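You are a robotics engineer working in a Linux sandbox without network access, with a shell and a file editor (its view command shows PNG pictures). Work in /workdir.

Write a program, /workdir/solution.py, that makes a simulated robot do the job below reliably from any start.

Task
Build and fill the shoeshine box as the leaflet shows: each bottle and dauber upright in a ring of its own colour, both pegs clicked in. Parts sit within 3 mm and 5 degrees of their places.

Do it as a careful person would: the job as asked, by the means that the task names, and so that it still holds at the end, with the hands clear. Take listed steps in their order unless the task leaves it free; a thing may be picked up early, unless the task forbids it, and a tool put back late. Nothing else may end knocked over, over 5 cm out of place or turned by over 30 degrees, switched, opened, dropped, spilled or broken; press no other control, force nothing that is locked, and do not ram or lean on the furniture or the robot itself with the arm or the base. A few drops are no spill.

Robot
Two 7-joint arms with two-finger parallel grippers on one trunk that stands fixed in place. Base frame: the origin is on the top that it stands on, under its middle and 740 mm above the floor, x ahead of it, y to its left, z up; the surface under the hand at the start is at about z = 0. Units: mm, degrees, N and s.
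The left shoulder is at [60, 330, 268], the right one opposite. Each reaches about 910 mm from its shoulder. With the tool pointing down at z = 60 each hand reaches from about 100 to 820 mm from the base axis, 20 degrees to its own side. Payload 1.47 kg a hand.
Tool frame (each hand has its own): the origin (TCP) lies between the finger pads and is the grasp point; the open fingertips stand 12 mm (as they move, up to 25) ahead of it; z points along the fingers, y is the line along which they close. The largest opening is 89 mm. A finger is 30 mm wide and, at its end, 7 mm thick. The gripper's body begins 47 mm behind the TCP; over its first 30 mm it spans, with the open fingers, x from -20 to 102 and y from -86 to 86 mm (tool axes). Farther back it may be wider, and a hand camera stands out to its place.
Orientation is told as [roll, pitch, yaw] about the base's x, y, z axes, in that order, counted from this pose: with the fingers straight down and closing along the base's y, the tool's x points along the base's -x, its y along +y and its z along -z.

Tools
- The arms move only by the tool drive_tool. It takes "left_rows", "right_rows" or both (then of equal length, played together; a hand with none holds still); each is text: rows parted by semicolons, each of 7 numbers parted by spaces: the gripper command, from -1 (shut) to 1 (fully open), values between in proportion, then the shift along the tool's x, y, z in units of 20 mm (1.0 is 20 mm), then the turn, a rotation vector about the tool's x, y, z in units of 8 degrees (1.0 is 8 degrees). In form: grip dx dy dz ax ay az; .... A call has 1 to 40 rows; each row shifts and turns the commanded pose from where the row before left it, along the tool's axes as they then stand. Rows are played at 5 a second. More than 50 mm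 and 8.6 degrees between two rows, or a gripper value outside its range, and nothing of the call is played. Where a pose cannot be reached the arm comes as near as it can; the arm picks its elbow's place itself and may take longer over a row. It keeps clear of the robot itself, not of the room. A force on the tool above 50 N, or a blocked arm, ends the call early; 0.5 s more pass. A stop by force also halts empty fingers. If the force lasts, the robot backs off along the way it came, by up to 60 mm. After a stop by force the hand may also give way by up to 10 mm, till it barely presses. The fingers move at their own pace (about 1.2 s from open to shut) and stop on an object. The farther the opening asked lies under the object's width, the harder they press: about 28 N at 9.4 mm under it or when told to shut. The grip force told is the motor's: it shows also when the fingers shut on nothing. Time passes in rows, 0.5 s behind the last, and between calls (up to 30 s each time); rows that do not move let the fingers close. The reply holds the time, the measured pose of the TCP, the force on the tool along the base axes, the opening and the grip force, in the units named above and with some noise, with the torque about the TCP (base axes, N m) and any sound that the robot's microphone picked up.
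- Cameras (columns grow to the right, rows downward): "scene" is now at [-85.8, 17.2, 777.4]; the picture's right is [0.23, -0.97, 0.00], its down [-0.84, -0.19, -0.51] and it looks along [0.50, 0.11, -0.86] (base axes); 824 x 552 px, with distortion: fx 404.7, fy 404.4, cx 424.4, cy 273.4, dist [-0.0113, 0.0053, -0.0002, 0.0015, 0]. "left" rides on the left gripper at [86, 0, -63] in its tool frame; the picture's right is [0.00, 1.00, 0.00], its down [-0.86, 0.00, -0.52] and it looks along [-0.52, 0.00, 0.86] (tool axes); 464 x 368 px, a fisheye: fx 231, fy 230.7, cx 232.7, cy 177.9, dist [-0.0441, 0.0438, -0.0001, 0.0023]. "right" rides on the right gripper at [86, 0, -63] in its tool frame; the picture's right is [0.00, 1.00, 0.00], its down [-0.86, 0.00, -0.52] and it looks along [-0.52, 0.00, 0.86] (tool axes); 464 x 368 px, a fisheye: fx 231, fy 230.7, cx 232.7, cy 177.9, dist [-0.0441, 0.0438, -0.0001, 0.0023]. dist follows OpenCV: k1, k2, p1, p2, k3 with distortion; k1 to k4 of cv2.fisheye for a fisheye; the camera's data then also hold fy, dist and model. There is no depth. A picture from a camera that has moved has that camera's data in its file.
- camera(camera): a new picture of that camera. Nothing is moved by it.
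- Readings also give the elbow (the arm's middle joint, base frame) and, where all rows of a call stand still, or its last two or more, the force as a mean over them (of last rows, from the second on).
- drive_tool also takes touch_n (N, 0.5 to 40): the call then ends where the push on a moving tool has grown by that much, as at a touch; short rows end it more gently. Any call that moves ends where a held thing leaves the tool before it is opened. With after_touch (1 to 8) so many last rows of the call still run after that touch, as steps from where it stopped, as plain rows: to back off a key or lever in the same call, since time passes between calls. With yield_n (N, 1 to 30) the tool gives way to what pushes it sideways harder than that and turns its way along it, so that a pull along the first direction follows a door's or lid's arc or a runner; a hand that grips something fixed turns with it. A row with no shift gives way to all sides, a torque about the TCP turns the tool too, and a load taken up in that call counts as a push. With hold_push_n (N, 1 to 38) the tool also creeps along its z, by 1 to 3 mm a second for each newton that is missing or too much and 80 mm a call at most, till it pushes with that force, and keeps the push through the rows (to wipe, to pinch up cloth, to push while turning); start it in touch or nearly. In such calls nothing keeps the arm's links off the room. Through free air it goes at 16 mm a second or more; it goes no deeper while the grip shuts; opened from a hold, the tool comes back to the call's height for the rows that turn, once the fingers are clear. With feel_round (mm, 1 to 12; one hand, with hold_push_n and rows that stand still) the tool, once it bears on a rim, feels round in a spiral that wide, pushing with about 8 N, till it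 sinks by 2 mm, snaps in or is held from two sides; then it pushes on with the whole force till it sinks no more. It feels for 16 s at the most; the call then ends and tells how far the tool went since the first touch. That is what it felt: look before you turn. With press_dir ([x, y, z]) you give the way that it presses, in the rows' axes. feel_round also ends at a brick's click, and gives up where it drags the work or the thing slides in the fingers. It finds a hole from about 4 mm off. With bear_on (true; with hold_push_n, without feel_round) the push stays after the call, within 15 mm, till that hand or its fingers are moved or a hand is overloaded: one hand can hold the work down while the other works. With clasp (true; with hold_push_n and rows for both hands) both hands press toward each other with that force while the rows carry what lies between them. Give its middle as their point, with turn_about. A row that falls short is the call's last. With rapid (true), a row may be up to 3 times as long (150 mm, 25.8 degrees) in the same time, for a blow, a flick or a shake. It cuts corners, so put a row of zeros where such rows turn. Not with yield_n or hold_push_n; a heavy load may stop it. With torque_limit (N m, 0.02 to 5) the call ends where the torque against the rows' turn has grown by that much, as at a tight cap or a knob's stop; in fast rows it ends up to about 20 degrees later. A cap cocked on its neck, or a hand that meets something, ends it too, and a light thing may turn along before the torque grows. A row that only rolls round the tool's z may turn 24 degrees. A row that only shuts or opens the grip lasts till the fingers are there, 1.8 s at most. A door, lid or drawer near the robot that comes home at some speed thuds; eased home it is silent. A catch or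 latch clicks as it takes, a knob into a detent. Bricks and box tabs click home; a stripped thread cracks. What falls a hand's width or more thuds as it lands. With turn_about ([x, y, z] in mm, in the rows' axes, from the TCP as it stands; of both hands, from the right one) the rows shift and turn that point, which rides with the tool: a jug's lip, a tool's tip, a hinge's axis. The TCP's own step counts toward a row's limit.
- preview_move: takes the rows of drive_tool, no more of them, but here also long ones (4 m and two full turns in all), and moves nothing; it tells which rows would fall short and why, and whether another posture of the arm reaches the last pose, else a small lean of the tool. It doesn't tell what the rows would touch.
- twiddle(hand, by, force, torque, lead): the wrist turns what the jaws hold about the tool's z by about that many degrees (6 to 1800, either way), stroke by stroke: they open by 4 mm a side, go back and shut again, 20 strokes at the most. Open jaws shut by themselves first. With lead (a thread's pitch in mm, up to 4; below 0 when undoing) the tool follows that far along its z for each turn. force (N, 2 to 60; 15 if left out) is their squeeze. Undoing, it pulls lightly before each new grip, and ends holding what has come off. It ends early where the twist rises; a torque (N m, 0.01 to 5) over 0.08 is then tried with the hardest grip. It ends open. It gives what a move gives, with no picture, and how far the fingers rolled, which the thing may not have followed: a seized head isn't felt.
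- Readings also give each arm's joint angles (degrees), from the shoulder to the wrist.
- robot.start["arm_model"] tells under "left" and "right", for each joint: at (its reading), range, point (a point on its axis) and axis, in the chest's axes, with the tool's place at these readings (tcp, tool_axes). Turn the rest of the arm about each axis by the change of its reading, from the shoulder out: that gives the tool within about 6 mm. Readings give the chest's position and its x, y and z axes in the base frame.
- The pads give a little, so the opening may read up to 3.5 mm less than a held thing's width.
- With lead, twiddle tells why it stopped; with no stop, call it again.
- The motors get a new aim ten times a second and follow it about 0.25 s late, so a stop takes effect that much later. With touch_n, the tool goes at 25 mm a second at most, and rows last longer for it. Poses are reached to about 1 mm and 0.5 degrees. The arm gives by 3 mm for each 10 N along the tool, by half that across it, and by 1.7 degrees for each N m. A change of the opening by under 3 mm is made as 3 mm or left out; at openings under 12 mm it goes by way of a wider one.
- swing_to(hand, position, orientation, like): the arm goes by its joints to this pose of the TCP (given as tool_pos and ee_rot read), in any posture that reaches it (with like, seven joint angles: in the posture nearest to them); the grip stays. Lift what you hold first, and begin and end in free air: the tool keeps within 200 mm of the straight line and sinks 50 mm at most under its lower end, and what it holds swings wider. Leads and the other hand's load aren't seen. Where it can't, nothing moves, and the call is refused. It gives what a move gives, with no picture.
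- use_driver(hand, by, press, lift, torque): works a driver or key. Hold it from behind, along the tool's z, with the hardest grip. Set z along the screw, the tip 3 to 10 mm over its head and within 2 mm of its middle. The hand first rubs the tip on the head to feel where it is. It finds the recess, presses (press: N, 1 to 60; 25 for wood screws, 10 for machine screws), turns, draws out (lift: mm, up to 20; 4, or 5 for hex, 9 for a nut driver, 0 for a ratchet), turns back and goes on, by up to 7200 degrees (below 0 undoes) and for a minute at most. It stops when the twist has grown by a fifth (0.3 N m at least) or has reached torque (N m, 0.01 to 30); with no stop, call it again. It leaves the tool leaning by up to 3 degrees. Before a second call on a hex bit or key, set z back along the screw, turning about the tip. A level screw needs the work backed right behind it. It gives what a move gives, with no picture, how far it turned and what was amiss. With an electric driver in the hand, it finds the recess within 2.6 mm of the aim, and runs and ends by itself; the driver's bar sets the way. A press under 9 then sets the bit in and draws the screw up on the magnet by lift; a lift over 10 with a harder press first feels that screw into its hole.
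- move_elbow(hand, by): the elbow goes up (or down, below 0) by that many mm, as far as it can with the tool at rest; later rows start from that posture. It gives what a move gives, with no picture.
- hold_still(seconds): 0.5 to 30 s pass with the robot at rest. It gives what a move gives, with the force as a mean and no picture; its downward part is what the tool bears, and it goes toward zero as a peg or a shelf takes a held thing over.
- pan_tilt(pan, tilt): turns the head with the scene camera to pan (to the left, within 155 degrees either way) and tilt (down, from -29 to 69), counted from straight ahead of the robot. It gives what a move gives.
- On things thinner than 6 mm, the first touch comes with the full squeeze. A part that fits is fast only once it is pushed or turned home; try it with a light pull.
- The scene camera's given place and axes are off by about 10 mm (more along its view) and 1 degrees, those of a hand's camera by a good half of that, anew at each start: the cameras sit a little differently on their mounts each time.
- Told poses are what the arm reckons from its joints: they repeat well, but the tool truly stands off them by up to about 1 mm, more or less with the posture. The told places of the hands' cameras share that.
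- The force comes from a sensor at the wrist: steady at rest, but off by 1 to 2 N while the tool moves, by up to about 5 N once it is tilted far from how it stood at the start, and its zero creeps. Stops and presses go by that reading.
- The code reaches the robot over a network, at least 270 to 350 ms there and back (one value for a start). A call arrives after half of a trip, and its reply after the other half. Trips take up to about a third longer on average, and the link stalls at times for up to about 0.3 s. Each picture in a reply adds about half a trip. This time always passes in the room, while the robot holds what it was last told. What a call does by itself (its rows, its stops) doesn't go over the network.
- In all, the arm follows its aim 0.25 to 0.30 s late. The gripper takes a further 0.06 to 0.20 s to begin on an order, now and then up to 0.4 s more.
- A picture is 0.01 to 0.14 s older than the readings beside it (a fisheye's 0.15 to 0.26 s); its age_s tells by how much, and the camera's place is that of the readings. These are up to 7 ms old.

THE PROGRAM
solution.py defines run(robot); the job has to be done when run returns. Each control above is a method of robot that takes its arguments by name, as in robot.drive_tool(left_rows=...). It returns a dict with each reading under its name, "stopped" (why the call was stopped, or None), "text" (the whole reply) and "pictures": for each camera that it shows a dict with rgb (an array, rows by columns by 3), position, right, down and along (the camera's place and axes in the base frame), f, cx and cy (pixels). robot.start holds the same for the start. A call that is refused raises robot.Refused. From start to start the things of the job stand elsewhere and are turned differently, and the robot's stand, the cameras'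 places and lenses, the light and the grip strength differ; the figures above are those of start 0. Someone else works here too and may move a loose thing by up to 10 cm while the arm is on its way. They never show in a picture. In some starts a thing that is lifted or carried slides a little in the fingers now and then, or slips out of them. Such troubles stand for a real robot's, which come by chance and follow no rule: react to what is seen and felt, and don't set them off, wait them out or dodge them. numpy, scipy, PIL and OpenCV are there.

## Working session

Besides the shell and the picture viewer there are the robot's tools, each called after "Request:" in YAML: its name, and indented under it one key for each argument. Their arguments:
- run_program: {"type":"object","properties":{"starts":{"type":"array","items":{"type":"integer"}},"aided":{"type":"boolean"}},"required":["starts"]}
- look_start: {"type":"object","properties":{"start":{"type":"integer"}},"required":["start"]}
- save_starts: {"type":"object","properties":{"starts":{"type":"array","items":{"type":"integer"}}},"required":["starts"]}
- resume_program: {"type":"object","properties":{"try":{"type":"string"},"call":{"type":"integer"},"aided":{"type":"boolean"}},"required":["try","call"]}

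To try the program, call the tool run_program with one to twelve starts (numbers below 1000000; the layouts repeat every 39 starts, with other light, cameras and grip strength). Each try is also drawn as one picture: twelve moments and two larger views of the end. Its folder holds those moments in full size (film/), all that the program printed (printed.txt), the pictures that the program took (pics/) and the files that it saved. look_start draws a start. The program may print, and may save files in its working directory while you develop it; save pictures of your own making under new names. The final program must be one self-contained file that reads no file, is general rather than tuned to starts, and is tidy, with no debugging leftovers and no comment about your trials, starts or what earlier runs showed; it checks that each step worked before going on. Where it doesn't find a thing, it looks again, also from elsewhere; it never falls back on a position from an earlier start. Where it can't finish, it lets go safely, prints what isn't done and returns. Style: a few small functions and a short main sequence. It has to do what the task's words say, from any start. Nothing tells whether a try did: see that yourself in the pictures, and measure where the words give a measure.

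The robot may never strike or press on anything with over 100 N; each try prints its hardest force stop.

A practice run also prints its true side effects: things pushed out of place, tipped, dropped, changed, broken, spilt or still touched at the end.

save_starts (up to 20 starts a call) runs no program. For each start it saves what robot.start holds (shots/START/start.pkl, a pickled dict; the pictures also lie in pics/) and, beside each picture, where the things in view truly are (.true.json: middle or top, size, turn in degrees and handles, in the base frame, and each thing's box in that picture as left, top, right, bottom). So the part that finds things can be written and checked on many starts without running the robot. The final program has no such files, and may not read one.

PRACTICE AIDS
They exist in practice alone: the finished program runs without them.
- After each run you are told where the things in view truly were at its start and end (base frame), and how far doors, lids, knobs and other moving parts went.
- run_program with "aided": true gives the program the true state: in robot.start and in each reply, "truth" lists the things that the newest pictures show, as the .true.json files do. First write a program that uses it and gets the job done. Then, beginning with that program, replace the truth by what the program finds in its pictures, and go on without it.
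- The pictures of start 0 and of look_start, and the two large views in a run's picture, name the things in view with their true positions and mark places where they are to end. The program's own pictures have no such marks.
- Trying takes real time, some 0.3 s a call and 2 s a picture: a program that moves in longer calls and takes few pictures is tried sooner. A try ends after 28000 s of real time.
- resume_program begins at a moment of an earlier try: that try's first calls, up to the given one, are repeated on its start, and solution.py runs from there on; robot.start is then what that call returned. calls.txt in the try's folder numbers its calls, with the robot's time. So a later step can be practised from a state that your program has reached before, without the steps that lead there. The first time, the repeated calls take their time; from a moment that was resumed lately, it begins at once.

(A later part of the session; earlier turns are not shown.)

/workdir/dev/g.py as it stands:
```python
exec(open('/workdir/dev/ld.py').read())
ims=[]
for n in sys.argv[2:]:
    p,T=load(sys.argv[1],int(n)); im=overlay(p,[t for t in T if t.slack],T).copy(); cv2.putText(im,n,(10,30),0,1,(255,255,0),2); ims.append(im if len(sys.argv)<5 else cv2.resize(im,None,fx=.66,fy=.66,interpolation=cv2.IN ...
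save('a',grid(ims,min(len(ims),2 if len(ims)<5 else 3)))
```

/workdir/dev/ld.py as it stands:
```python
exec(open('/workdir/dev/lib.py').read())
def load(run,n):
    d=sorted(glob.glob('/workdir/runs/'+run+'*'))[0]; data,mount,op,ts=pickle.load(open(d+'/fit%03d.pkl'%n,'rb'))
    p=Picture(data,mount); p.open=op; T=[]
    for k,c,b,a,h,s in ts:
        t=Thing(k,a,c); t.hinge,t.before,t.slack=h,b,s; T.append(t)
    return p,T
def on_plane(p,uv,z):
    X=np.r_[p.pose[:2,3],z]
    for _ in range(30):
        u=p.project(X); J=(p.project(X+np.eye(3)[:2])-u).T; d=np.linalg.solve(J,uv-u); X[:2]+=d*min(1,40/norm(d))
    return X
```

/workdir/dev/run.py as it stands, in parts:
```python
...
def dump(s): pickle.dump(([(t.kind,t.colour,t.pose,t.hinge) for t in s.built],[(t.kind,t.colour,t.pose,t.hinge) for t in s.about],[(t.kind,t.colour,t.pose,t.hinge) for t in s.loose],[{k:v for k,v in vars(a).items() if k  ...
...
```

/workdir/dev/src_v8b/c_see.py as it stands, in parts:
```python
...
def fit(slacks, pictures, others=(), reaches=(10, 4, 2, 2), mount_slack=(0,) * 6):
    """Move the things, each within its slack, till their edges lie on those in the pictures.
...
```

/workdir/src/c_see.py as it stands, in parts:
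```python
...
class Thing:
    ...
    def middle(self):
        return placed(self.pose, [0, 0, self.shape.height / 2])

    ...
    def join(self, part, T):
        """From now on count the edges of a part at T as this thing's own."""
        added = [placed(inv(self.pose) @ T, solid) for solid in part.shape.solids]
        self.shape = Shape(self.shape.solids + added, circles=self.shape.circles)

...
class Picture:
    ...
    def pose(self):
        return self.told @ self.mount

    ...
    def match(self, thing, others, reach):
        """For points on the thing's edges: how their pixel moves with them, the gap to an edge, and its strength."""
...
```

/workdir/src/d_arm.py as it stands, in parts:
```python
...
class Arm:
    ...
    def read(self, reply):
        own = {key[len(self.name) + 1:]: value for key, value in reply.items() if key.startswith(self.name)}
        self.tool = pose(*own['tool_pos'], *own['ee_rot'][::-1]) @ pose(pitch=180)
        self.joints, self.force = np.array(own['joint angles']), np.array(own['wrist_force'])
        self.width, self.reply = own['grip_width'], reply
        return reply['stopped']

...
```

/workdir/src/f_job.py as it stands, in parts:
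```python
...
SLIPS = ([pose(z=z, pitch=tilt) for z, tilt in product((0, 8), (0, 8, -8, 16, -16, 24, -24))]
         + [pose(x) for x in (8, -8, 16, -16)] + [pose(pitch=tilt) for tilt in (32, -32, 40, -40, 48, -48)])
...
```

View /workdir/runs/045_start328/film.png

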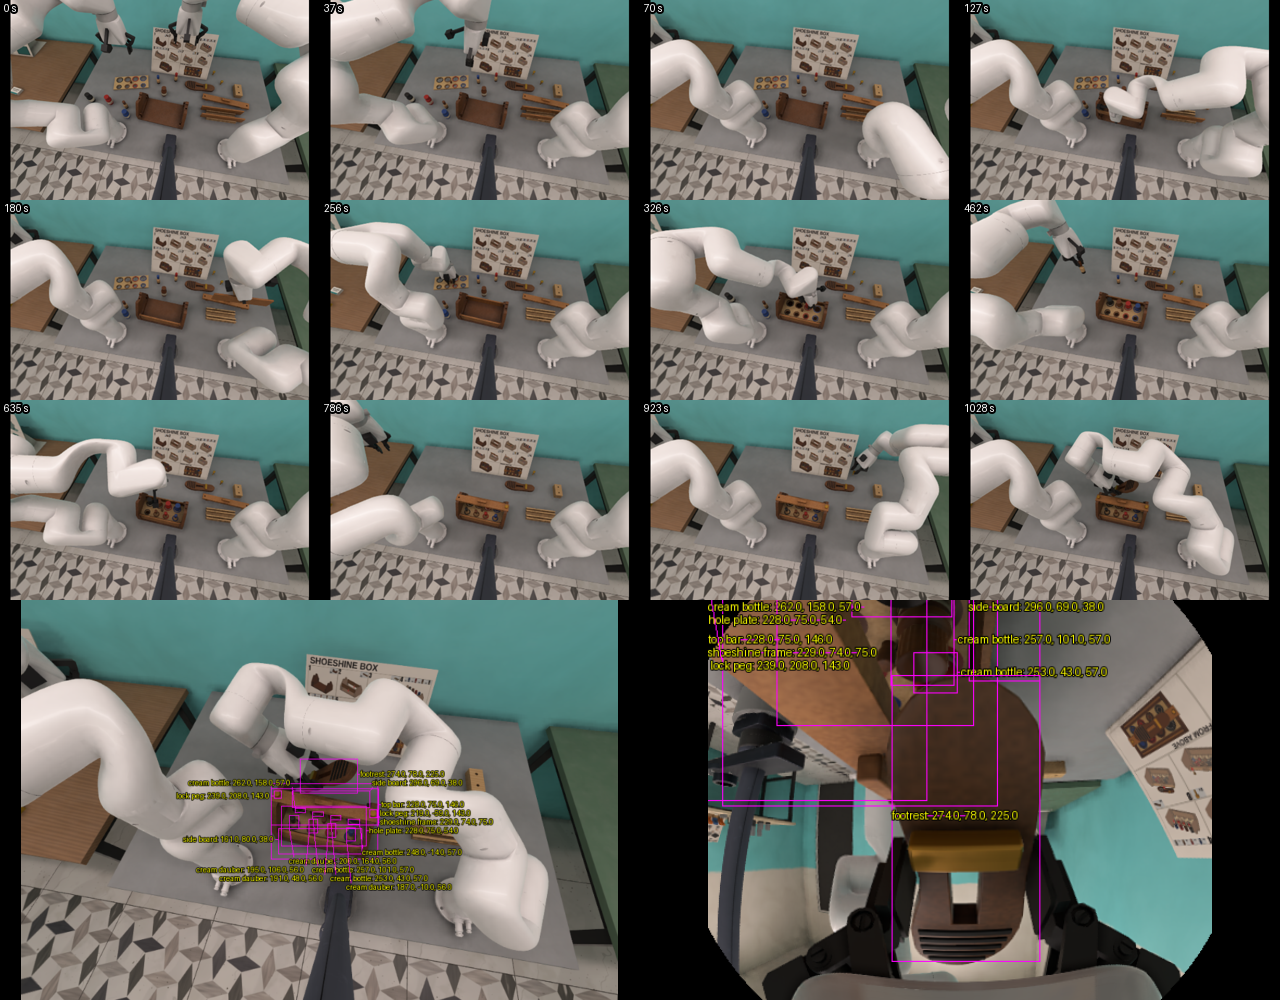

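```bash
cd /workdir; grep -n 'take right rest' runs/045_start328/log.txt; awk '/take right rest/{p=1} p' runs/045_start328/log.txt | cut -c1-200 | head -24; python3 dev/g.py 045_start328 505 513 515; echo; for s in 331 333; do awk '/take right (rest|bar)/{p=1} p' runs/045_start$s/log.txt | grep -v 'fit\|fingers 89\|lower' | cut -c1-170; echo; done
```

```text
646:499 take right rest [459.2 -172.6 24.0] twist-113 lean-0 w57
499 take right rest [459.2 -172.6 24.0] twist-113 lean-0 w57
   505 fit1 rest [0.3 -0.4 0.7 0.0 -0.0 -0.2] q0.78 err[-1.2 -1.1 0.4] 0.3
   506 r {'touch_n': 5} [460.7 -172.5 24.7] F [-0.2 -0.8 0.3] M [0.09, -0.04, 0.02] w 72.6  
   506 lower -0.0
   507 fingers 0 -> 57.4 
507 put right rest
   513 fit1 rest [0.0 0.0 0.4 -0.7 -0.0 0.1] q0.63 err[1.6 0.2 1.1] 0.1
   513 fit1 rest [0.5 -0.2 -4.4 0.2 -1.2 0.2] q0.57 err[1.3 -0.3 3.6] 0.1
   513 fit1 rest [-0.4 -0.9 -4.5 0.9 0.2 1.3] q0.44 err[0.4 1.4 8.6] -1.1
   513 fit1 rest [-0.0 -0.2 2.5 0.6 1.3 -0.0] q0.27 err[1.5 0.4 -6.9] 0.3
   513 fit1 rest [-0.2 -1.6 -0.4 -0.0 1.9 -1.2] q0.28 err[0.5 1.8 6.5] 1.5
   513 fit1 rest [0.0 1.2 -5.4 0.3 -2.5 0.8] q0.19 err[2.3 -2.3 -0.9] -0.7
   513 fit1 rest [0.8 -3.4 -1.3 0.2 1.3 -0.4] q0.20 err[-1.3 4.9 9.4] 0.7
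   513 fit1 rest [0.0 0.1 -7.6 -0.6 0.0 0.1] q0.63 err[1.6 0.2 1.0] 0.1
   513 fit1 rest [1.1 -0.1 0.3 0.7 0.4 0.3] q0.42 err[1.5 0.9 -9.5] -0.1
   513 fit1 rest [1.1 1.0 2.0 -0.2 2.6 0.0] q0.23 err[2.7 1.4 -6.9] 0.2
   513 fit1 rest [-0.5 -2.4 -5.1 0.4 -1.3 0.4] q0.30 err[-1.1 -2.0 -6.8] -0.2
   513 fit1 rest [-0.5 -1.0 -3.0 0.5 1.4 0.5] q0.28 err[0.7 2.4 1.3] -0.3
   513 fit1 rest [-0.5 0.7 0.6 0.7 0.7 -0.1] q0.28 err[2.4 -0.1 -15.7] 0.4
   513 fit1 rest [1.4 -2.7 -0.7 0.1 2.1 1.4] q0.19 err[-1.2 5.1 0.4] -1.3
   513 fit1 rest [0.3 -0.4 -0.4 -0.7 -1.1 0.1] q0.39 err[1.8 8.6 2.2] 0.1
   513 fit1 rest [0.4 -0.0 0.1 0.1 1.3 0.2] q0.43 err[0.9 -7.4 0.9] 0.1
   513 fit1 rest [-1.3 -0.9 -1.6 -0.7 -1.5 -0.0] q0.32 err[1.9 15.0 3.5] 0.3
   513 fit1 rest [0.9 1.6 4.0 0.0 1.1 -0.3] q0.33 err[2.1 -15.1 -2.9] 0.5

324 take right bar [352.3 -603.3 47.5] twist-49 lean-0 w14
   330 r {'touch_n': 5} [352.4 -602.8 48.9] F [-0.2 -0.5 0.7] M [0.09, 0.0, 0.03] w 29.5  stopped in row 17 (right hand): the force on the tool changed by as much as was 
   331 fingers 0 -> 14.0 
331 put right bar
332 NEWPLACE top bar [338.0, -601.0, 20.0] [0.0, 39.0] -87.0 tools [290.7 709.7 360.1] [352.6 -602.9 49.3]
   332 r {} [351.9 -603.0 289.3] F [-0.6 -0.1 0.2] M [0.05, -0.07, 0.03] w 0.0 {'heard': 'thud'} stopped in row 6 (right hand): the held thing left the tool; the commande
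332 put FAILED stopped in row 6 (right hand): the held thing left the tool; the commanded pose is now the measured one
332 review
374 search12 bar q2.06 [337.9 -602.9 22.9]  err[-2.1 -1.9 3.9] -0.2 24s
392 search3 bar q2.11 [340.4 -601.1 24.7]  err[0.4 -0.1 5.7] -0.2 8s
392 take right bar [330.1 -601.8 51.3] twist-41 lean-0 w14
   399 r {'touch_n': 5} [327.3 -609.1 52.3] F [-0.5 -0.4 2.5] M [0.04, -0.03, 0.03] w 29.5  stopped in row 17 (right hand): the force on the tool changed by as much as wa
   400 fingers 0 -> 15.8 
400 put right bar
   401 r {} [316.1 -609.8 194.3] F [-0.3 0.0 0.3] M [0.03, -0.02, 0.03] w 0.0  stopped in row 4 (right hand): the held thing left the tool; the commanded pose is now the 
401 put FAILED stopped in row 4 (right hand): the held thing left the tool; the commanded pose is now the measured one
402 review
444 search12 bar q2.02 [324.0 -601.4 20.2]  err[-3.0 -1.4 1.2] -1.0 23s
462 search3 bar q2.12 [326.2 -601.5 26.3]  err[-0.8 -1.5 7.3] -0.8 7s
462 take right bar [313.9 -600.5 52.0] twist-47 lean-0 w14
   469 r {'touch_n': 5} [309.5 -608.2 52.2] F [-0.1 0.6 0.7] M [-0.01, -0.04, 0.0] w 29.9  stopped in row 15 (right hand): the force on the tool changed by as much as was
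   470 fingers 0 -> 14.0 
470 put right bar
   471 r {} [297.0 -607.0 121.2] F [-0.8 -0.2 -0.2] M [0.06, -0.11, 0.05] w 0.0  stopped in row 3 (right hand): the held thing left the tool; the commanded pose is now th
471 put FAILED stopped in row 3 (right hand): the held thing left the tool; the commanded pose is now the measured one
472 review
515 search12 bar q2.03 [321.0 -600.6 20.9]  err[-3.0 -1.6 1.9] 0.3 23s
533 search3 bar q1.92 [323.6 -599.3 19.9]  err[-0.4 -0.3 0.9] 0.1 7s
533 take right bar [322.8 -599.2 48.4] twist-46 lean-0 w14
   541 r {'touch_n': 5} [323.0 -600.6 49.2] F [-0.5 -0.4 1.5] M [0.11, -0.02, 0.04] w 29.5  stopped in row 16 (right hand): the force on the tool changed by as much as wa
   542 fingers 0 -> 14.0 
542 put right bar
   548 r {'touch_n': 5} [340.0 -322.3 206.9] F [-0.6 -0.3 -0.7] M [0.06, -0.09, 0.04] w 14.0  
   550 r {'touch_n': 5} [354.7 -262.4 194.6] F [-0.3 -0.4 -0.1] M [0.08, -0.09, 0.02] w 14.0  
   551 r {'hold_push_n': 4} [354.4 -265.3 185.3] F [0.7 7.2 2.0] M [0.36, -0.03, 0.0] w 14.0  
   553 r {'touch_n': 4} [355.0 -261.4 179.7] F [0.0 -0.8 -0.6] M [0.07, -0.05, 0.0] w 14.0  stopped in row 3 (right hand): the force on the tool changed by as much as was
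554 insert True [-0.0 -0.3 2.2 0.5 0.0 0.0]
   555 fingers 21.6 -> 21.2 
556 take right peg [621.7 -522.3 55.5] twist4 lean0 w18
   562 r {'touch_n': 5} [624.1 -521.1 54.9] F [-0.7 -0.3 0.8] M [0.08, -0.09, 0.04] w 33.1  
   563 fingers 0 -> 17.6 
563 put right peg
   570 r {'touch_n': 5} [223.8 -231.3 213.1] F [-0.5 -0.4 0.3] M [0.09, -0.07, 0.05] w 17.6  
   572 r {'touch_n': 5} [223.8 -230.2 207.8] F [-0.6 -0.1 0.5] M [0.05, -0.09, 0.04] w 17.6  
   573 r {'touch_n': 4} [224.2 -230.2 202.7] F [-0.7 -0.6 1.0] M [0.06, -0.06, 0.05] w 17.6  stopped in row 4 (right hand): the force on the tool changed by as much as wa
   574 {'stopped': 'stopped in row 1 (right hand): it sank and bears again, or is held from two sides; the commanded pose is now the measured one', 't': 1191.6, 'the righ
   574 r {'hold_push_n': 9, 'feel_round': 3} [224.4 -230.7 185.8] F [-0.6 -0.2 1.5] M [0.09, -0.16, 0.04] w 17.6  stopped in row 1 (right hand): it sank and bears again, 
   575 r {'touch_n': 6} [224.5 -230.6 185.8] F [-0.7 -0.1 1.2] M [0.08, -0.16, 0.05] w 17.6  stopped in row 2 (right hand): the force on the tool changed by as much as wa
576 insert True [-0.4 0.1 9.5 0.4 0.9 -0.3]
   577 fingers 25.8 -> 25.6 
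578 press peg 
   579 fingers 0 -> 0.0 
   585 r {'touch_n': 32} [226.2 -231.8 187.8] F [-1.2 -0.3 1.9] M [0.07, -0.06, 0.03] w 0.0 {'heard': 'snap'} stopped in row 15 (right hand): the force on the tool change
586 take right peg [570.7 -637.3 55.5] twist1 lean0 w18
   593 r {'touch_n': 5} [571.5 -635.2 54.7] F [-0.7 -0.2 0.7] M [0.05, -0.1, 0.04] w 33.8  
   594 fingers 0 -> 18.0 
594 put right peg
   601 r {'touch_n': 5} [483.2 -293.2 211.9] F [-0.5 -0.3 0.4] M [0.07, -0.06, 0.04] w 18.0  
   603 r {'touch_n': 5} [484.1 -291.1 208.0] F [-0.4 -0.3 0.6] M [0.07, -0.07, 0.04] w 18.0  
   604 r {'touch_n': 4} [484.2 -291.8 194.8] F [-0.3 0.2 1.1] M [0.07, -0.09, 0.04] w 18.0  stopped in row 7 (right hand): the force on the tool changed by as much as was
   605 {'stopped': 'stopped in row 1 (right hand): it sank and bears again, or is held from two sides; the commanded pose is now the measured one', 't': 1245.3, 'the righ
   605 r {'hold_push_n': 9, 'feel_round': 3} [484.7 -291.3 186.9] F [0.1 0.4 1.6] M [0.09, -0.14, 0.05] w 18.0  stopped in row 1 (right hand): it sank and bears again, or
   606 r {'touch_n': 6} [484.9 -291.3 186.9] F [0.0 0.2 1.0] M [0.08, -0.14, 0.04] w 18.0  stopped in row 3 (right hand): the force on the tool changed by as much as was 
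607 insert True [0.7 -0.6 10.4 0.0 0.4 0.1]
   608 fingers 25.8 -> 25.6 
609 press peg 
   610 fingers 0 -> 0.0 
   615 r {'touch_n': 32} [484.2 -294.0 188.4] F [-0.5 -0.7 1.4] M [0.07, -0.07, 0.03] w 0.0 {'heard': 'snap'} stopped in row 16 (right hand): the force on the tool change
616 take right rest [451.7 -510.1 24.0] twist-62 lean-0 w57
   622 r {'touch_n': 5} [452.4 -509.7 23.3] F [-0.5 -0.1 0.8] M [0.04, -0.07, 0.04] w 72.4  
   623 fingers 0 -> 58.0 
623 put right rest
   629 r {'touch_n': 5} [352.6 -189.4 195.9] F [-0.4 0.0 -0.4] M [0.04, -0.02, 0.04] w 58.0  
   631 r {'touch_n': 5} [336.1 -255.0 194.2] F [-0.5 0.1 -0.7] M [0.02, -0.02, 0.04] w 56.2  
   632 r {'touch_n': 4} [336.7 -254.4 189.2] F [-0.5 0.0 0.6] M [0.04, -0.04, 0.03] w 56.2  stopped in row 4 (right hand): the force on the tool changed by as much as was
   633 r {'touch_n': 5} [335.6 -254.7 187.5] F [-1.1 0.1 1.6] M [0.04, -0.14, 0.05] w 56.2  stopped in row 6 (right hand): the force on the tool changed by as much as was
   634 r {'touch_n': 5} [335.2 -255.2 187.5] F [-0.4 0.1 1.2] M [0.03, -0.1, 0.05] w 56.2  stopped in row 5 (right hand): the force on the tool changed by as much as was 
   635 r {'touch_n': 5} [336.9 -256.0 187.3] F [-0.6 0.2 1.5] M [0.07, -0.07, 0.04] w 56.2  stopped in row 5 (right hand): the force on the tool changed by as much as was
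   636 r {'touch_n': 5} [337.7 -255.9 187.6] F [-0.3 0.0 1.3] M [0.07, -0.07, 0.06] w 56.2  stopped in row 5 (right hand): the force on the tool changed by as much as was
   637 r {'touch_n': 5} [337.2 -254.8 187.7] F [-0.7 0.3 1.0] M [0.07, -0.06, 0.05] w 56.2  stopped in row 5 (right hand): the force on the tool changed by as much as was
   638 r {'touch_n': 5} [336.2 -254.1 187.4] F [-0.6 -1.4 0.8] M [0.02, -0.04, -0.01] w 56.2  stopped in row 5 (right hand): the force on the tool changed by as much as w
   639 r {'touch_n': 5} [333.5 -253.6 186.8] F [-1.5 -0.3 1.2] M [0.0, -0.1, 0.01] w 56.2  stopped in row 5 (right hand): the force on the tool changed by as much as was 
   640 r {'touch_n': 5} [335.1 -255.7 187.8] F [-0.8 0.1 1.1] M [0.01, -0.11, 0.05] w 56.2  stopped in row 5 (right hand): the force on the tool changed by as much as was
   641 r {'touch_n': 5} [334.9 -255.9 189.5] F [-0.4 3.6 -1.5] M [0.15, -0.01, 0.15] w 56.2  stopped in row 4 (right hand): the force on the tool changed by as much as wa
   642 r {'touch_n': 5} [338.6 -259.8 191.4] F [-0.6 -0.2 -0.6] M [0.08, -0.05, 0.04] w 56.2  stopped in row 5 (right hand): the force on the tool changed by as much as w
   643 r {'touch_n': 5} [338.5 -254.6 188.8] F [-0.6 -0.1 -0.6] M [0.05, -0.05, 0.04] w 56.2  stopped in row 7 (right hand): the force on the tool changed by as much as w
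   644 r {'touch_n': 5} [339.3 -254.1 189.3] F [-0.6 -0.3 -0.5] M [0.06, -0.04, 0.03] w 56.2  stopped in row 5 (right hand): the force on the tool changed by as much as w
   645 r {'touch_n': 5} [337.3 -251.9 189.2] F [-0.7 -0.1 -0.1] M [0.06, -0.04, 0.05] w 56.2  stopped in row 6 (right hand): the force on the tool changed by as much as w
   646 r {'touch_n': 5} [335.2 -252.8 189.3] F [-0.9 -0.3 1.0] M [0.05, -0.03, 0.04] w 56.2  stopped in row 5 (right hand): the force on the tool changed by as much as wa
   647 r {'touch_n': 5} [336.3 -255.3 189.2] F [-0.4 -0.1 -0.4] M [0.06, -0.02, 0.04] w 56.2  stopped in row 6 (right hand): the force on the tool changed by as much as w
647 insert None [-0.1 -0.3 16.8 0.3 -0.0 -0.1]
   654 r {'touch_n': 5} [335.1 -197.9 195.2] F [-0.6 0.1 -0.5] M [0.03, -0.02, 0.04] w 56.2  
655 put FAILED the box is not seen
655 set_down right rest
662 NEWPLACE footrest [319.0, -2.0, 16.0] [2.0, 30.0] 90.0 tools [289.0 710.0 359.8] [315.1 -27.4 67.7]
   662 r {'touch_n': 3} [314.4 -27.0 24.8] F [-0.9 -0.3 1.3] M [-0.03, -0.13, 0.03] w 56.2  stopped in row 23 (right hand): the force on the tool changed by as much as wa
   663 fingers 73 -> 73.1 
664 review
706 search12 rest q1.46 [318.6 -1.9 13.7]  err[-0.4 -0.9 -0.3] -0.1 21s
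726 search3 rest q1.38 [317.9 -1.0 14.1]  err[-1.1 -0.0 0.1] 0.2 5s
726 take right rest [313.9 -21.0 24.4] twist40 lean-0 w57
   733 r {'touch_n': 5} [315.0 -18.3 24.6] F [-0.3 -0.4 1.0] M [0.1, -0.04, 0.03] w 72.7  
   734 fingers 0 -> 58.0 
734 put right rest
   740 r {'touch_n': 5} [342.7 -188.7 200.5] F [-0.5 -0.2 -0.2] M [0.09, -0.03, 0.04] w 55.1  
   742 r {'touch_n': 5} [328.5 -252.4 198.0] F [-0.5 -0.2 -0.3] M [0.07, -0.03, 0.04] w 55.1  
   743 r {'touch_n': 4} [329.2 -252.6 188.9] F [-1.3 -1.0 0.9] M [0.08, -0.02, 0.03] w 55.1  stopped in row 5 (right hand): the force on the tool changed by as much as wa
   744 r {'touch_n': 5} [328.0 -252.4 188.5] F [-0.5 -0.1 -0.3] M [0.06, -0.02, 0.03] w 55.1  stopped in row 6 (right hand): the force on the tool changed by as much as w
   745 r {'touch_n': 5} [328.0 -253.5 176.3] F [0.0 -0.1 3.5] M [0.01, 0.02, 0.03] w 55.1  
746 insert True [0.2 -0.9 0.2 0.1 0.0 -0.2]
   747 fingers 65 -> 64.4 
END 752 real 2389 {'drive_tool': array([ 398.        , 1321.47768211]), 'swing_to': array([148.        , 433.09462953]), 'preview_move': array([63.       , 39.0964601]), 

352 take right bar [316.8 -393.6 47.5] twist-69 lean-0 w14
   359 r {'touch_n': 5} [315.9 -394.7 48.1] F [-0.1 0.2 0.2] M [-0.05, 0.0, -0.02] w 29.5  stopped in row 16 (right hand): the force on the tool changed by as much as was
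   360 fingers 0 -> 14.0 
360 put right bar
   366 r {'touch_n': 5} [205.0 -45.7 206.5] F [-0.3 0.0 -1.5] M [-0.02, -0.03, -0.02] w 14.0  
   368 r {'touch_n': 5} [263.3 -33.7 194.5] F [-0.3 0.1 -1.9] M [-0.04, -0.05, -0.02] w 14.0  
   369 r {'hold_push_n': 4} [260.9 -33.9 182.3] F [6.1 1.2 0.7] M [-0.04, -0.28, 0.12] w 14.0  
   371 r {'touch_n': 4} [264.1 -33.0 178.8] F [-1.3 0.0 -1.2] M [-0.05, -0.06, -0.05] w 14.0  stopped in row 2 (right hand): the force on the tool changed by as much as w
372 insert True [-0.5 0.7 1.8 -0.3 0.0 -0.0]
   373 fingers 21.6 -> 21.2 
374 take right peg [526.2 -385.9 55.5] twist7 lean-0 w18
   381 r {'touch_n': 5} [526.1 -386.9 55.4] F [-0.5 0.2 -0.4] M [-0.05, -0.09, -0.01] w 33.1  
   382 fingers 0 -> 18.0 
382 put right peg
   390 r {'touch_n': 5} [237.1 96.6 215.8] F [-0.1 0.2 -0.9] M [-0.06, -0.03, -0.01] w 17.6  
   392 r {'touch_n': 5} [236.4 96.7 211.8] F [-0.2 0.1 -1.2] M [-0.04, -0.04, -0.02] w 17.6  
   393 r {'touch_n': 4} [237.3 97.3 197.6] F [-0.4 0.0 -0.5] M [-0.04, -0.04, -0.02] w 17.6  stopped in row 7 (right hand): the force on the tool changed by as much as wa
   394 {'stopped': 'stopped in row 1 (right hand): it sank and bears again, or is held from two sides; the commanded pose is now the measured one', 't': 767.2, 'the right
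   394 r {'hold_push_n': 9, 'feel_round': 3} [237.4 97.4 189.6] F [-0.3 0.9 0.3] M [0.0, -0.13, -0.01] w 17.6  stopped in row 1 (right hand): it sank and bears again, or 
   395 r {'touch_n': 6} [237.4 97.6 189.6] F [-0.2 0.9 -0.2] M [0.0, -0.11, -0.01] w 17.6  stopped in row 3 (right hand): the force on the tool changed by as much as was 
396 insert True [0.7 0.1 10.0 -0.2 0.3 0.0]
   397 fingers 25.8 -> 25.6 
398 press peg 
   399 fingers 0 -> 0.0 
   406 r {'touch_n': 32} [240.7 100.7 197.0] F [-0.2 -0.3 0.3] M [-0.03, -0.05, -0.02] w 0.0  stopped in row 14 (right hand): the force on the tool changed by as much as 
   408 r {'touch_n': 40} [238.6 97.9 187.5] F [-5.8 -13.9 33.0] M [-0.54, 0.17, -0.01] w 0.0 {'heard': 'snap'} 
410 take right peg [615.2 -318.3 55.5] twist-1 lean-0 w18
   417 r {'touch_n': 5} [612.5 -321.9 54.4] F [-0.3 -0.1 -0.6] M [0.0, -0.06, -0.01] w 34.0  
   418 fingers 0 -> 18.0 
418 put right peg
   425 r {'touch_n': 5} [289.9 -165.6 212.9] F [-0.1 0.3 -0.3] M [-0.06, -0.03, -0.01] w 18.0  
   427 r {'touch_n': 5} [288.9 -165.3 208.4] F [0.1 0.4 -0.7] M [-0.07, 0.0, -0.02] w 18.0  
   428 r {'touch_n': 4} [290.1 -165.0 194.5] F [0.6 0.9 0.2] M [-0.07, -0.06, -0.02] w 18.0  stopped in row 8 (right hand): the force on the tool changed by as much as wa
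   429 {'stopped': 'stopped in row 1 (right hand): it sank and bears again, or is held from two sides; the commanded pose is now the measured one', 't': 829.5, 'the right
   429 r {'hold_push_n': 9, 'feel_round': 3} [290.1 -164.6 187.1] F [-0.7 -0.1 0.4] M [-0.07, -0.05, -0.01] w 18.0  stopped in row 1 (right hand): it sank and bears again
   430 r {'touch_n': 6} [290.5 -164.1 186.9] F [-0.5 0.5 -0.3] M [-0.06, -0.02, -0.02] w 18.0  stopped in row 3 (right hand): the force on the tool changed by as much as 
431 insert True [0.3 -1.1 10.6 -0.4 1.6 -0.5]
   432 fingers 25.8 -> 25.6 
433 press peg 
   434 fingers 0 -> 0.0 
   439 r {'touch_n': 32} [291.0 -165.2 187.9] F [0.4 0.5 -0.2] M [-0.07, 0.03, -0.01] w 0.0 {'heard': 'snap'} stopped in row 15 (right hand): the force on the tool change
440 take right rest [438.2 -258.5 24.0] twist76 lean-0 w57
   446 r {'touch_n': 5} [438.5 -258.2 24.3] F [0.2 0.1 -0.2] M [-0.03, 0.01, -0.02] w 73.3  
   447 fingers 0 -> 57.2 
447 put right rest
   448 r {} [437.9 -258.8 289.9] F [0.0 0.2 -0.6] M [-0.05, -0.03, -0.02] w 39.2 {'heard': 'thud'} stopped in row 7 (right hand): the held thing left the tool; the comman
448 put FAILED stopped in row 7 (right hand): the held thing left the tool; the commanded pose is now the measured one
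448 set_down right rest
453 set_down FAILED it has slipped out
453 review
496 search12 rest q1.65 [434.2 -282.6 14.1]  err[1.2 0.4 0.1] 0.4 25s
514 search3 rest q1.73 [434.5 -282.8 14.1]  err[1.5 0.2 0.1] 0.3 5s
514 take right rest [441.6 -263.7 24.6] twist70 lean-0 w57
   521 r {'touch_n': 5} [442.5 -263.5 24.2] F [-0.4 0.5 -0.2] M [-0.09, -0.07, -0.02] w 72.7  
   522 fingers 0 -> 56.9 
522 put right rest
   528 r {'touch_n': 5} [326.3 -1.7 199.1] F [-0.2 0.5 -1.7] M [-0.08, -0.04, -0.02] w 56.9  
   530 r {'touch_n': 5} [261.6 -13.8 195.4] F [0.2 0.6 -2.0] M [-0.07, 0.0, -0.02] w 56.9  
   531 r {'touch_n': 4} [261.9 -12.8 175.1] F [0.3 1.5 0.3] M [-0.1, 0.07, -0.03] w 56.9  stopped in row 8 (right hand): the force on the tool changed by as much as was a
532 insert True [-1.4 -0.5 0.6 0.1 -0.1 -0.2]
   533 fingers 65 -> 65.2 
END 539 real 1650 {'swing_to': array([102.        , 304.81645846]), 'preview_move': array([51.        , 32.59965873]), 'drive_tool': array([295.        , 955.86572528]), 
```

View /workdir/v/a.png

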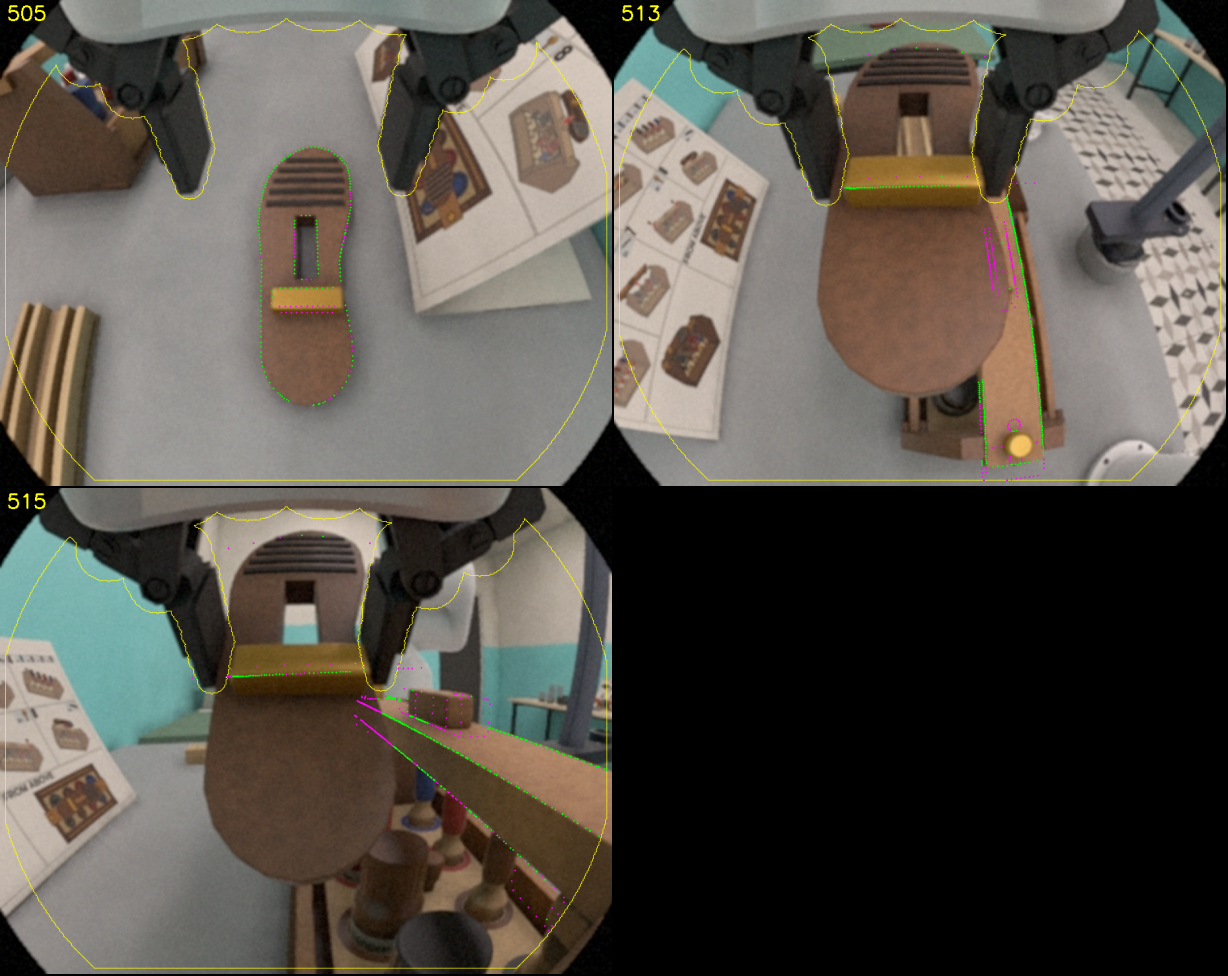

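```bash
cd /workdir; cat > dev/m1.py <<'E'
exec(open('/workdir/dev/ld.py').read())
import re,collections
from multiprocessing import Pool
rows=[]
for f in sorted(glob.glob('/workdir/runs/0[34]*_start*/log.txt')):
    if f[14:17]<'035': continue
    calls=collections.OrderedDict()
    for l in open(f):
        m=re.match(r'\s+(\d+) fit1 (\w+ )?(\w+) \[(.*?)\] q([\d.]+)(?: err\[(.*?)\] (\S+))?',l)
        if m: calls.setdefault(int(m[1]),[]).append((m[3],float(m[5]),m[6] and np.array(m[6].split(),float),m[7]))
    for n,c in calls.items():
        h=[x for x in c if x[0]==c[0][0]]
        if len(h)>2 and h[0][2] is not None and c[0][0]!='frame': rows.append((f[14:-8],n,h))
def one(r):
    run,n,h=r; p,T=load(run,n); t=[x for x in T if x.kind==h[0][0] and x.slack is not None]
    if not t: return
    t=t[0]; O=[x for x in T if x.slack is None and norm(x.middle()-t.middle())>1]; slack=t.slack; out=[]; exp=t.before
    for slip in SLIPS:
        t.pose=exp@t.hinge@slip@inv(t.hinge); q=fit({t:slack},[p],O,(10,6,4,3,2))[0]; cnt=len(p.match(t,O,2)[0]); out.append((q,cnt,*t.middle(),np.degrees(np.arccos(np.clip(t.pose[2,2],-1,1)))))
    out=np.array(out); t.pose=exp
    return run,n,t.kind,out,out[0,2:5]-h[0][2],h[0][3],len(p.match(t,O,2)[0])
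if __name__=='__main__':
    print(len(rows),collections.Counter(r[2][0][0] for r in rows))
    pickle.dump([x for x in Pool(2).imap(one,rows) if x],open('/workdir/dev/m1.pkl','wb'))
E
time python3 dev/m1.py; cat > dev/m2.py <<'E'
import pickle,numpy as np
for run,n,k,o,truth,tilt,c0 in pickle.load(open('/workdir/dev/m1.pkl','rb')):
    enough=.4 if k=='board' else .55 if k in('bottle','dauber','peg') else .7
    def pick(q):
        best=.4,-1
        for i,s in enumerate(q):
            best=max(best,(s-.15*(i>0),i),key=lambda b:b[0])
            if best[0]>enough: break
        return best[1]
    e=np.linalg.norm(o[:,2:5]-truth,axis=1); a=pick(o[:,0]); b=pick(o[:,0]*np.maximum(o[:,1],25)/np.maximum(o[:,1],max(25,.7*c0)))
    if a>0 or b>0 or e[0]>5: print(run[:3],run[9:],n,k,tilt,'c0',c0,' | '.join('#%d q%.2f n%d e%.0f t%.0f'%(i,o[i,0],o[i,1],e[i],o[i,5]) if i>=0 else '-' for i in dict.fromkeys((0,a,b))),'DIFF' if a!=b else '')
E
python3 dev/m2.py
```

```text
356 Counter({'dauber': 192, 'bottle': 122, 'rest': 18, 'peg': 14, 'board': 6, 'plate': 3, 'bar': 1})
038 129 261 board tilt135/48 c0 184 #0 q0.13 n182 e54 t135 | #20 q0.67 n156 e9 t134 
038 129 282 board tilt90/91 c0 185 #0 q0.11 n188 e62 t90 | #22 q0.60 n154 e11 t90 
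039 202 520 dauber tilt0/1 c0 42 #0 q0.37 n43 e3 t0 | #16 q0.61 n46 e17 t1 
039 207 623 rest 0.8 c0 205 #0 q0.49 n201 e11 t2 | #15 q0.81 n201 e3 t3 
039 207 625 rest 0.5 c0 201 #0 q0.50 n194 e12 t0 | #15 q0.80 n205 e2 t2 
039 207 649 rest 0.8 c0 190 #0 q0.48 n194 e14 t1 | #17 q0.77 n199 e2 t1 
039 207 651 rest 1.4 c0 191 #0 q0.44 n188 e14 t0 | #17 q0.77 n199 e2 t2 
039 207 675 rest 1.7 c0 186 #0 q0.39 n185 e15 t0 | #22 q0.64 n90 e18 t46 | #17 q0.63 n204 e2 t1 DIFF
039 207 677 rest 1.8 c0 191 #0 q0.42 n184 e16 t1 | #17 q0.76 n203 e2 t1 
039 207 702 rest tilt2/4 c0 187 #0 q0.41 n188 e16 t2 | #17 q0.85 n199 e2 t4 
039 210 264 board tilt135/135 c0 167 #0 q0.34 n171 e6 t135 | - 
039 216 149 plate tilt13/14 c0 581 #0 q0.29 n581 e4 t13 | #2 q0.85 n453 e1 t14 
040 235 961 dauber tilt91/83 c0 88 #0 q0.29 n87 e261 t91 | - 
040 239 742 dauber tilt1/2 c0 22 #0 q0.36 n44 e3 t1 | #1 q0.70 n79 e4 t7 
040 239 768 dauber tilt1/10 c0 62 #0 q0.55 n62 e7 t1 | #11 q0.70 n64 e3 t13 
040 239 770 dauber tilt4/4 c0 69 #0 q0.43 n52 e11 t4 
040 239 793 dauber tilt1/10 c0 53 #0 q0.33 n55 e13 t1 | #15 q0.63 n68 e18 t2 
040 239 795 dauber tilt2/12 c0 72 #0 q0.40 n70 e19 t1 | #15 q0.57 n84 e26 t1 
040 239 819 dauber tilt0/12 c0 54 #0 q0.21 n31 e27 t0 | #1 q0.60 n63 e21 t8 
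040 240 684 dauber tilt0/1 c0 35 #0 q0.46 n23 e3 t1 | #2 q0.70 n43 e7 t9 
040 250 633 dauber tilt1/1 c0 42 #0 q0.44 n44 e3 t1 | #8 q0.61 n48 e4 t8 
040 250 658 dauber tilt0/1 c0 48 #0 q0.46 n51 e3 t0 | #3 q0.63 n46 e8 t16 
040 250 665 dauber tilt2/15 c0 89 #0 q0.32 n87 e7 t2 | #4 q0.64 n95 e1 t16 
040 253 1024 dauber tilt0/1 c0 30 #0 q0.50 n28 e4 t0 | #9 q0.69 n85 e4 t5 
040 253 1033 dauber tilt1/3 c0 87 #0 q0.51 n58 e1 t0 | #7 q0.68 n83 e7 t0 
040 257 687 dauber tilt0/3 c0 39 #0 q0.36 n38 e3 t0 | #16 q0.62 n24 e19 t0 
040 257 695 dauber tilt0/2 c0 98 #0 q0.26 n96 e20 t0 | #17 q0.56 n102 e3 t2 
040 260 1073 peg tilt80/83 c0 18 #0 q0.52 n22 e4 t79 | #4 q0.76 n24 e7 t94 
041 267 1497 rest 0.3 c0 193 #0 q0.60 n197 e6 t1 | #15 q0.90 n214 e2 t1 
041 268 237 plate tilt10/10 c0 580 #0 q0.41 n594 e2 t10 | #2 q0.98 n588 e2 t10 
041 268 836 dauber tilt1/0 c0 41 #0 q0.34 n34 e2 t1 | #16 q0.66 n45 e18 t2 
041 268 844 dauber tilt2/2 c0 102 #0 q0.42 n104 e18 t2 | #17 q0.64 n86 e2 t1 
041 271 673 dauber tilt1/5 c0 62 #0 q0.48 n33 e7 t1 | - DIFF
041 272 870 dauber tilt1/1 c0 39 #0 q0.36 n38 e2 t1 | #8 q0.58 n54 e4 t6 
041 273 827 dauber tilt0/2 c0 44 #0 q0.38 n46 e1 t0 | #3 q0.59 n39 e8 t15 
041 273 835 dauber tilt3/17 c0 90 #0 q0.33 n104 e5 t3 | #4 q0.61 n91 e1 t16 
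041 276 395 bottle tilt0/0 c0 116 #0 q0.45 n114 e2 t0 | #21 q0.61 n107 e19 t40 
041 276 973 rest -1.1 c0 168 #0 q0.52 n158 e6 t3 | #15 q0.86 n158 e2 t1 
042 284 250 board tilt135/45 c0 186 #0 q0.25 n189 e43 t135 | #20 q0.62 n167 e5 t134 
042 284 272 board tilt90/91 c0 186 #0 q0.12 n186 e43 t90 | #20 q0.73 n161 e5 t89 
045 328 320 dauber tilt0/1 c0 42 #0 q0.33 n56 e2 t1 | #3 q0.60 n47 e7 t16 
045 328 327 dauber tilt1/17 c0 94 #0 q0.37 n97 e7 t1 | #4 q0.64 n103 e2 t16 
045 328 513 rest 0.1 c0 204 #0 q0.63 n202 e2 t1 | #22 q0.79 n81 e14 t47 DIFF
045 328 515 rest tilt1/47 c0 75 #0 q0.68 n80 e15 t1 | #15 q0.83 n90 e20 t1 
045 329 591 peg tilt0/4 c0 45 #0 q0.35 n45 e1 t0 | #23 q0.60 n22 e16 t48 | #2 q0.59 n42 e2 t6 DIFF
045 330 390 peg tilt1/2 c0 23 #0 q0.48 n23 e2 t1 | #13 q0.81 n28 e11 t24 
045 330 398 peg tilt0/23 c0 30 #0 q0.48 n30 e11 t0 | #3 q0.85 n33 e2 t21 
045 331 653 rest tilt2/7 c0 185 #0 q0.48 n181 e10 t2 | #14 q0.85 n184 e2 t7 
045 331 739 rest 0.2 c0 184 #0 q0.41 n186 e8 t2 | #14 q0.83 n183 e2 t2 
045 332 464 rest tilt6/6 c0 199 #0 q0.69 n197 e2 t6 | #2 q0.84 n205 e1 t6 
real	2m48.499s
user	5m27.570s
sys	0m1.496s
```

```bash
cd /workdir; grep -n -B3 -A2 'above 50\|50 N\|over 50' runs/045_start325/log.txt | cut -c1-260 | head -12; echo; awk '/take .* plate/{exit} /take/{p=1} p' runs/045_start329/log.txt | grep -v 'fingers 89\|lower' | awk '{k=$1" "$2" "$3; if(k!=last) print; last=k}' | cut -c1-150 | head -70
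```

```text
515-   393 fingers 25.8 -> 25.5 
516-394 press peg 
517-   395 fingers 0 -> 0.0 
518:   402 r {'touch_n': 32} [310.4 108.5 187.4] F [0.1 -0.1 1.8] M [-0.22, -0.01, 0.01] w 0.0 {'heard': 'snap'} stopped in row 14 (right hand): the force on the tool passed its limit at 50 N (the readings are from after the stop); the commanded pose is now th
519-   402 lower 18.7
520-403 take right rest [467.8 -230.4 24.0] twist82 lean-0 w57

46 take right board [240.6 -538.5 54.0] twist-41 lean0 w8
   52 fit1 board [-0.5 0.0 -0.5 0.0 -0.0 -0.0] q0.87 err[0.1 1.5 -0.5] -0.1
   53 r {'touch_n': 5} [240.2 -539.9 52.7] F [-0.3 0.1 0.5] M [-0.02, -0.05, 0.0] w 24.1  
   54 fingers 0 -> 8.1 
54 put right board
   59 fit1 board [0.0 0.4 0.0 0.0 0.1 -0.0] q0.90 err[1.1 -0.6 -0.4] 0.4
   59 fit1 frame [-0.2 0.7 -0.2 -0.0 -0.0 -0.0] q0.81 err[-0.4 -0.0 -0.2] 0.5
   60 r {'touch_n': 5} [294.0 -153.2 203.1] F [0.2 0.1 -0.3] M [-0.01, 0.03, 0.0] w 8.1  
   61 fit1 board [-0.0 0.2 -0.0 -0.1 -0.0 -0.1] q0.75 err[1.3 -0.5 0.1] 0.4
   61 fit2 frame [0.2 -0.3 0.3 0.0 -0.0 -0.0] q0.75 err[-0.3 0.3 0.1] 0.4
   62 r {'touch_n': 5} [320.5 -136.4 122.8] F [1.1 -2.2 -0.6] M [0.01, 0.06, 0.06] w 8.1  
   63 r {'hold_push_n': 4} [327.1 -131.8 107.6] F [-3.7 -5.1 5.2] M [-0.1, 0.21, 0.07] w 8.1  
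   65 r {'touch_n': 4} [320.5 -136.0 59.8] F [1.0 0.2 1.1] M [-0.04, 0.02, 0.02] w 8.1  stopped in row 17 (right hand): the force on the tool changed 
   66 fit1 board [0.0 -0.2 0.0 0.1 0.1 -0.0] q1.00 err[0.5 -0.8 -0.3] 0.5
   66 fit1 frame [0.7 -0.6 -0.2 -0.0 0.0 0.1] q0.78 err[-0.1 -0.1 -0.1] 0.6
66 insert True [0.3 -0.1 0.8 0.2 0.0 -0.1]
   67 fingers 16 -> 15.9 
68 press board 
   69 fingers 0 -> 0.0 
   74 r {'touch_n': 10} [322.1 -135.9 87.4] F [0.4 -0.2 0.7] M [0.03, 0.05, -0.01] w 0.0  stopped in row 12 (right hand): the force on the tool change
75 take right board [290.5 -538.9 54.0] twist-48 lean0 w8
   80 fit1 board [-0.4 0.0 -0.6 0.0 -0.0 -0.1] q0.98 err[0.1 1.2 -0.6] 0.0
   81 r {'touch_n': 5} [290.3 -539.0 53.6] F [0.2 0.3 0.4] M [-0.06, 0.03, 0.0] w 24.1  
   82 fingers 0 -> 8.1 
82 put right board
   87 fit1 board [-0.0 0.1 -0.1 -0.0 0.0 -0.1] q0.76 err[-1.5 0.0 -0.7] 0.1
   87 fit1 frame [0.9 0.6 -0.1 0.0 -0.0 -0.1] q0.76 err[-1.1 0.3 -0.2] 0.5
   88 r {'touch_n': 5} [233.8 -192.6 204.4] F [0.2 -0.3 -0.3] M [0.04, 0.02, 0.0] w 8.1  
   89 fit1 board [-0.0 0.0 -0.0 0.1 0.0 -0.1] q0.74 err[-1.3 1.4 -0.4] 0.1
   89 fit2 frame [0.0 -0.2 0.3 -0.0 -0.0 -0.0] q0.71 err[-0.9 0.4 0.1] 0.4
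   90 r {'touch_n': 5} [207.9 -210.1 122.2] F [0.0 -0.1 -0.3] M [0.01, -0.01, -0.01] w 8.1  
   91 r {'hold_push_n': 4} [202.0 -214.5 103.4] F [4.4 1.9 1.2] M [0.1, -0.13, -0.03] w 8.1  
   93 r {'touch_n': 4} [206.8 -211.3 82.6] F [0.3 0.2 -0.5] M [-0.03, 0.04, -0.01] w 8.1  stopped in row 8 (right hand): the force on the tool changed
   94 r {'hold_push_n': 4} [207.1 -211.1 71.2] F [-2.5 -2.6 0.6] M [-0.01, 0.02, 0.03] w 8.1  
   95 fit1 board [-0.0 0.3 -0.1 -0.1 0.1 -0.1] q1.00 err[-1.5 0.6 -0.5] -0.4
   95 fit1 frame [-0.3 2.4 0.2 -0.0 0.0 0.1] q0.61 err[-0.7 0.9 0.3] -0.4
95 insert True [0.2 0.3 11.3 0.7 0.1 0.0]
   96 fingers 16 -> 15.9 
97 press board 
   103 fingers 0 -> 0.0 
   107 left hand would fall short: row 5, 6, 7, 8, 9 (row 5: the arm would meet the other arm; short by 20.0 mm and 0.0 degrees; another posture of th
107 press FAILED out of reach
107 put FAILED out of reach
112 take right board [206.6 -211.0 73.6] twist-95 lean-15 w8
   118 fit1 board [-2.4 4.1 -0.6 0.0 -0.0 -0.1] q0.66 err[-2.9 4.7 9.9] -0.4
   119 r {'touch_n': 5} [204.8 -206.2 73.3] F [0.4 -0.1 0.3] M [0.05, 0.04, -0.01] w 24.1  
   120 fingers 0 -> 8.1 
120 put right board
   126 fit1 board [0.0 0.6 0.0 0.1 -0.0 0.0] q0.51 err[-5.3 2.5 9.7] -0.4
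   126 fit1 frame [-0.7 -0.3 -0.7 -0.0 0.0 -0.0] q0.75 err[-0.1 0.5 -0.4] -0.4
   127 r {'touch_n': 5} [234.2 -194.3 206.7] F [-0.2 0.0 0.0] M [0.01, -0.03, 0.0] w 8.1  
   128 fit1 board [0.0 -0.0 0.0 -0.0 -0.0 -0.1] q0.53 err[-5.3 2.9 9.7] -0.2
   128 fit2 frame [0.1 -0.1 0.2 -0.0 0.0 0.0] q0.72 err[-0.0 0.6 -0.3] -0.4
   129 r {'touch_n': 5} [228.4 -195.9 127.9] F [0.0 0.0 -0.4] M [0.02, -0.02, -0.01] w 8.1  stopped in row 20 (right hand): the force on the tool chan
129 insert False [1.7 -27.2 66.1 -2.0 -0.1 13.6]
   136 fit1 board [0.0 -0.1 0.0 -0.0 0.0 0.0] q0.48 err[-5.8 2.9 10.0] -0.5
   136 fit1 frame [-1.6 0.6 -0.0 0.0 0.0 -0.1] q0.76 err[-0.6 0.0 -0.3] 0.5
   137 r {'touch_n': 5} [235.0 -194.6 208.1] F [-0.2 0.0 0.0] M [0.02, -0.03, 0.01] w 8.1  
   138 fit1 board [0.0 0.1 0.0 0.0 0.0 -0.1] q0.51 err[-5.5 2.6 10.0] 0.4
   138 fit2 frame [0.1 0.0 0.4 -0.0 0.0 -0.0] q0.72 err[-0.7 0.1 0.1] 0.5
   139 r {'touch_n': 5} [229.5 -197.1 126.9] F [-0.2 0.1 -0.2] M [-0.01, -0.03, -0.01] w 8.1  stopped in row 21 (right hand): the force on the tool ch
139 insert False [1.7 -28.1 64.8 -2.0 -0.4 14.3]
   146 fit1 board [0.0 0.0 0.0 0.0 0.0 0.1] q0.50 err[-6.1 3.2 9.6] 0.1
   146 fit1 frame [-0.8 0.3 -0.3 -0.0 0.0 -0.1] q0.75 err[-0.6 0.2 -0.2] 0.4
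   147 r {'touch_n': 5} [234.7 -196.2 207.8] F [0.0 -0.3 -0.2] M [0.07, 0.0, 0.01] w 8.1  
   148 fit1 board [0.0 0.1 0.0 0.0 0.0 -0.1] q0.51 err[-4.9 2.9 9.7] -0.5
   148 fit2 frame [-0.1 -0.2 0.2 -0.0 0.0 0.0] q0.70 err[-0.4 0.2 -0.0] 0.4
   149 r {'touch_n': 5} [220.1 -204.5 125.5] F [0.0 -0.4 -0.5] M [0.06, -0.01, 0.01] w 8.1  stopped in row 23 (right hand): the force on the tool chan
149 insert False [1.6 -18.5 63.5 -4.6 -0.3 7.5]
150 put FAILED it does not go in
```

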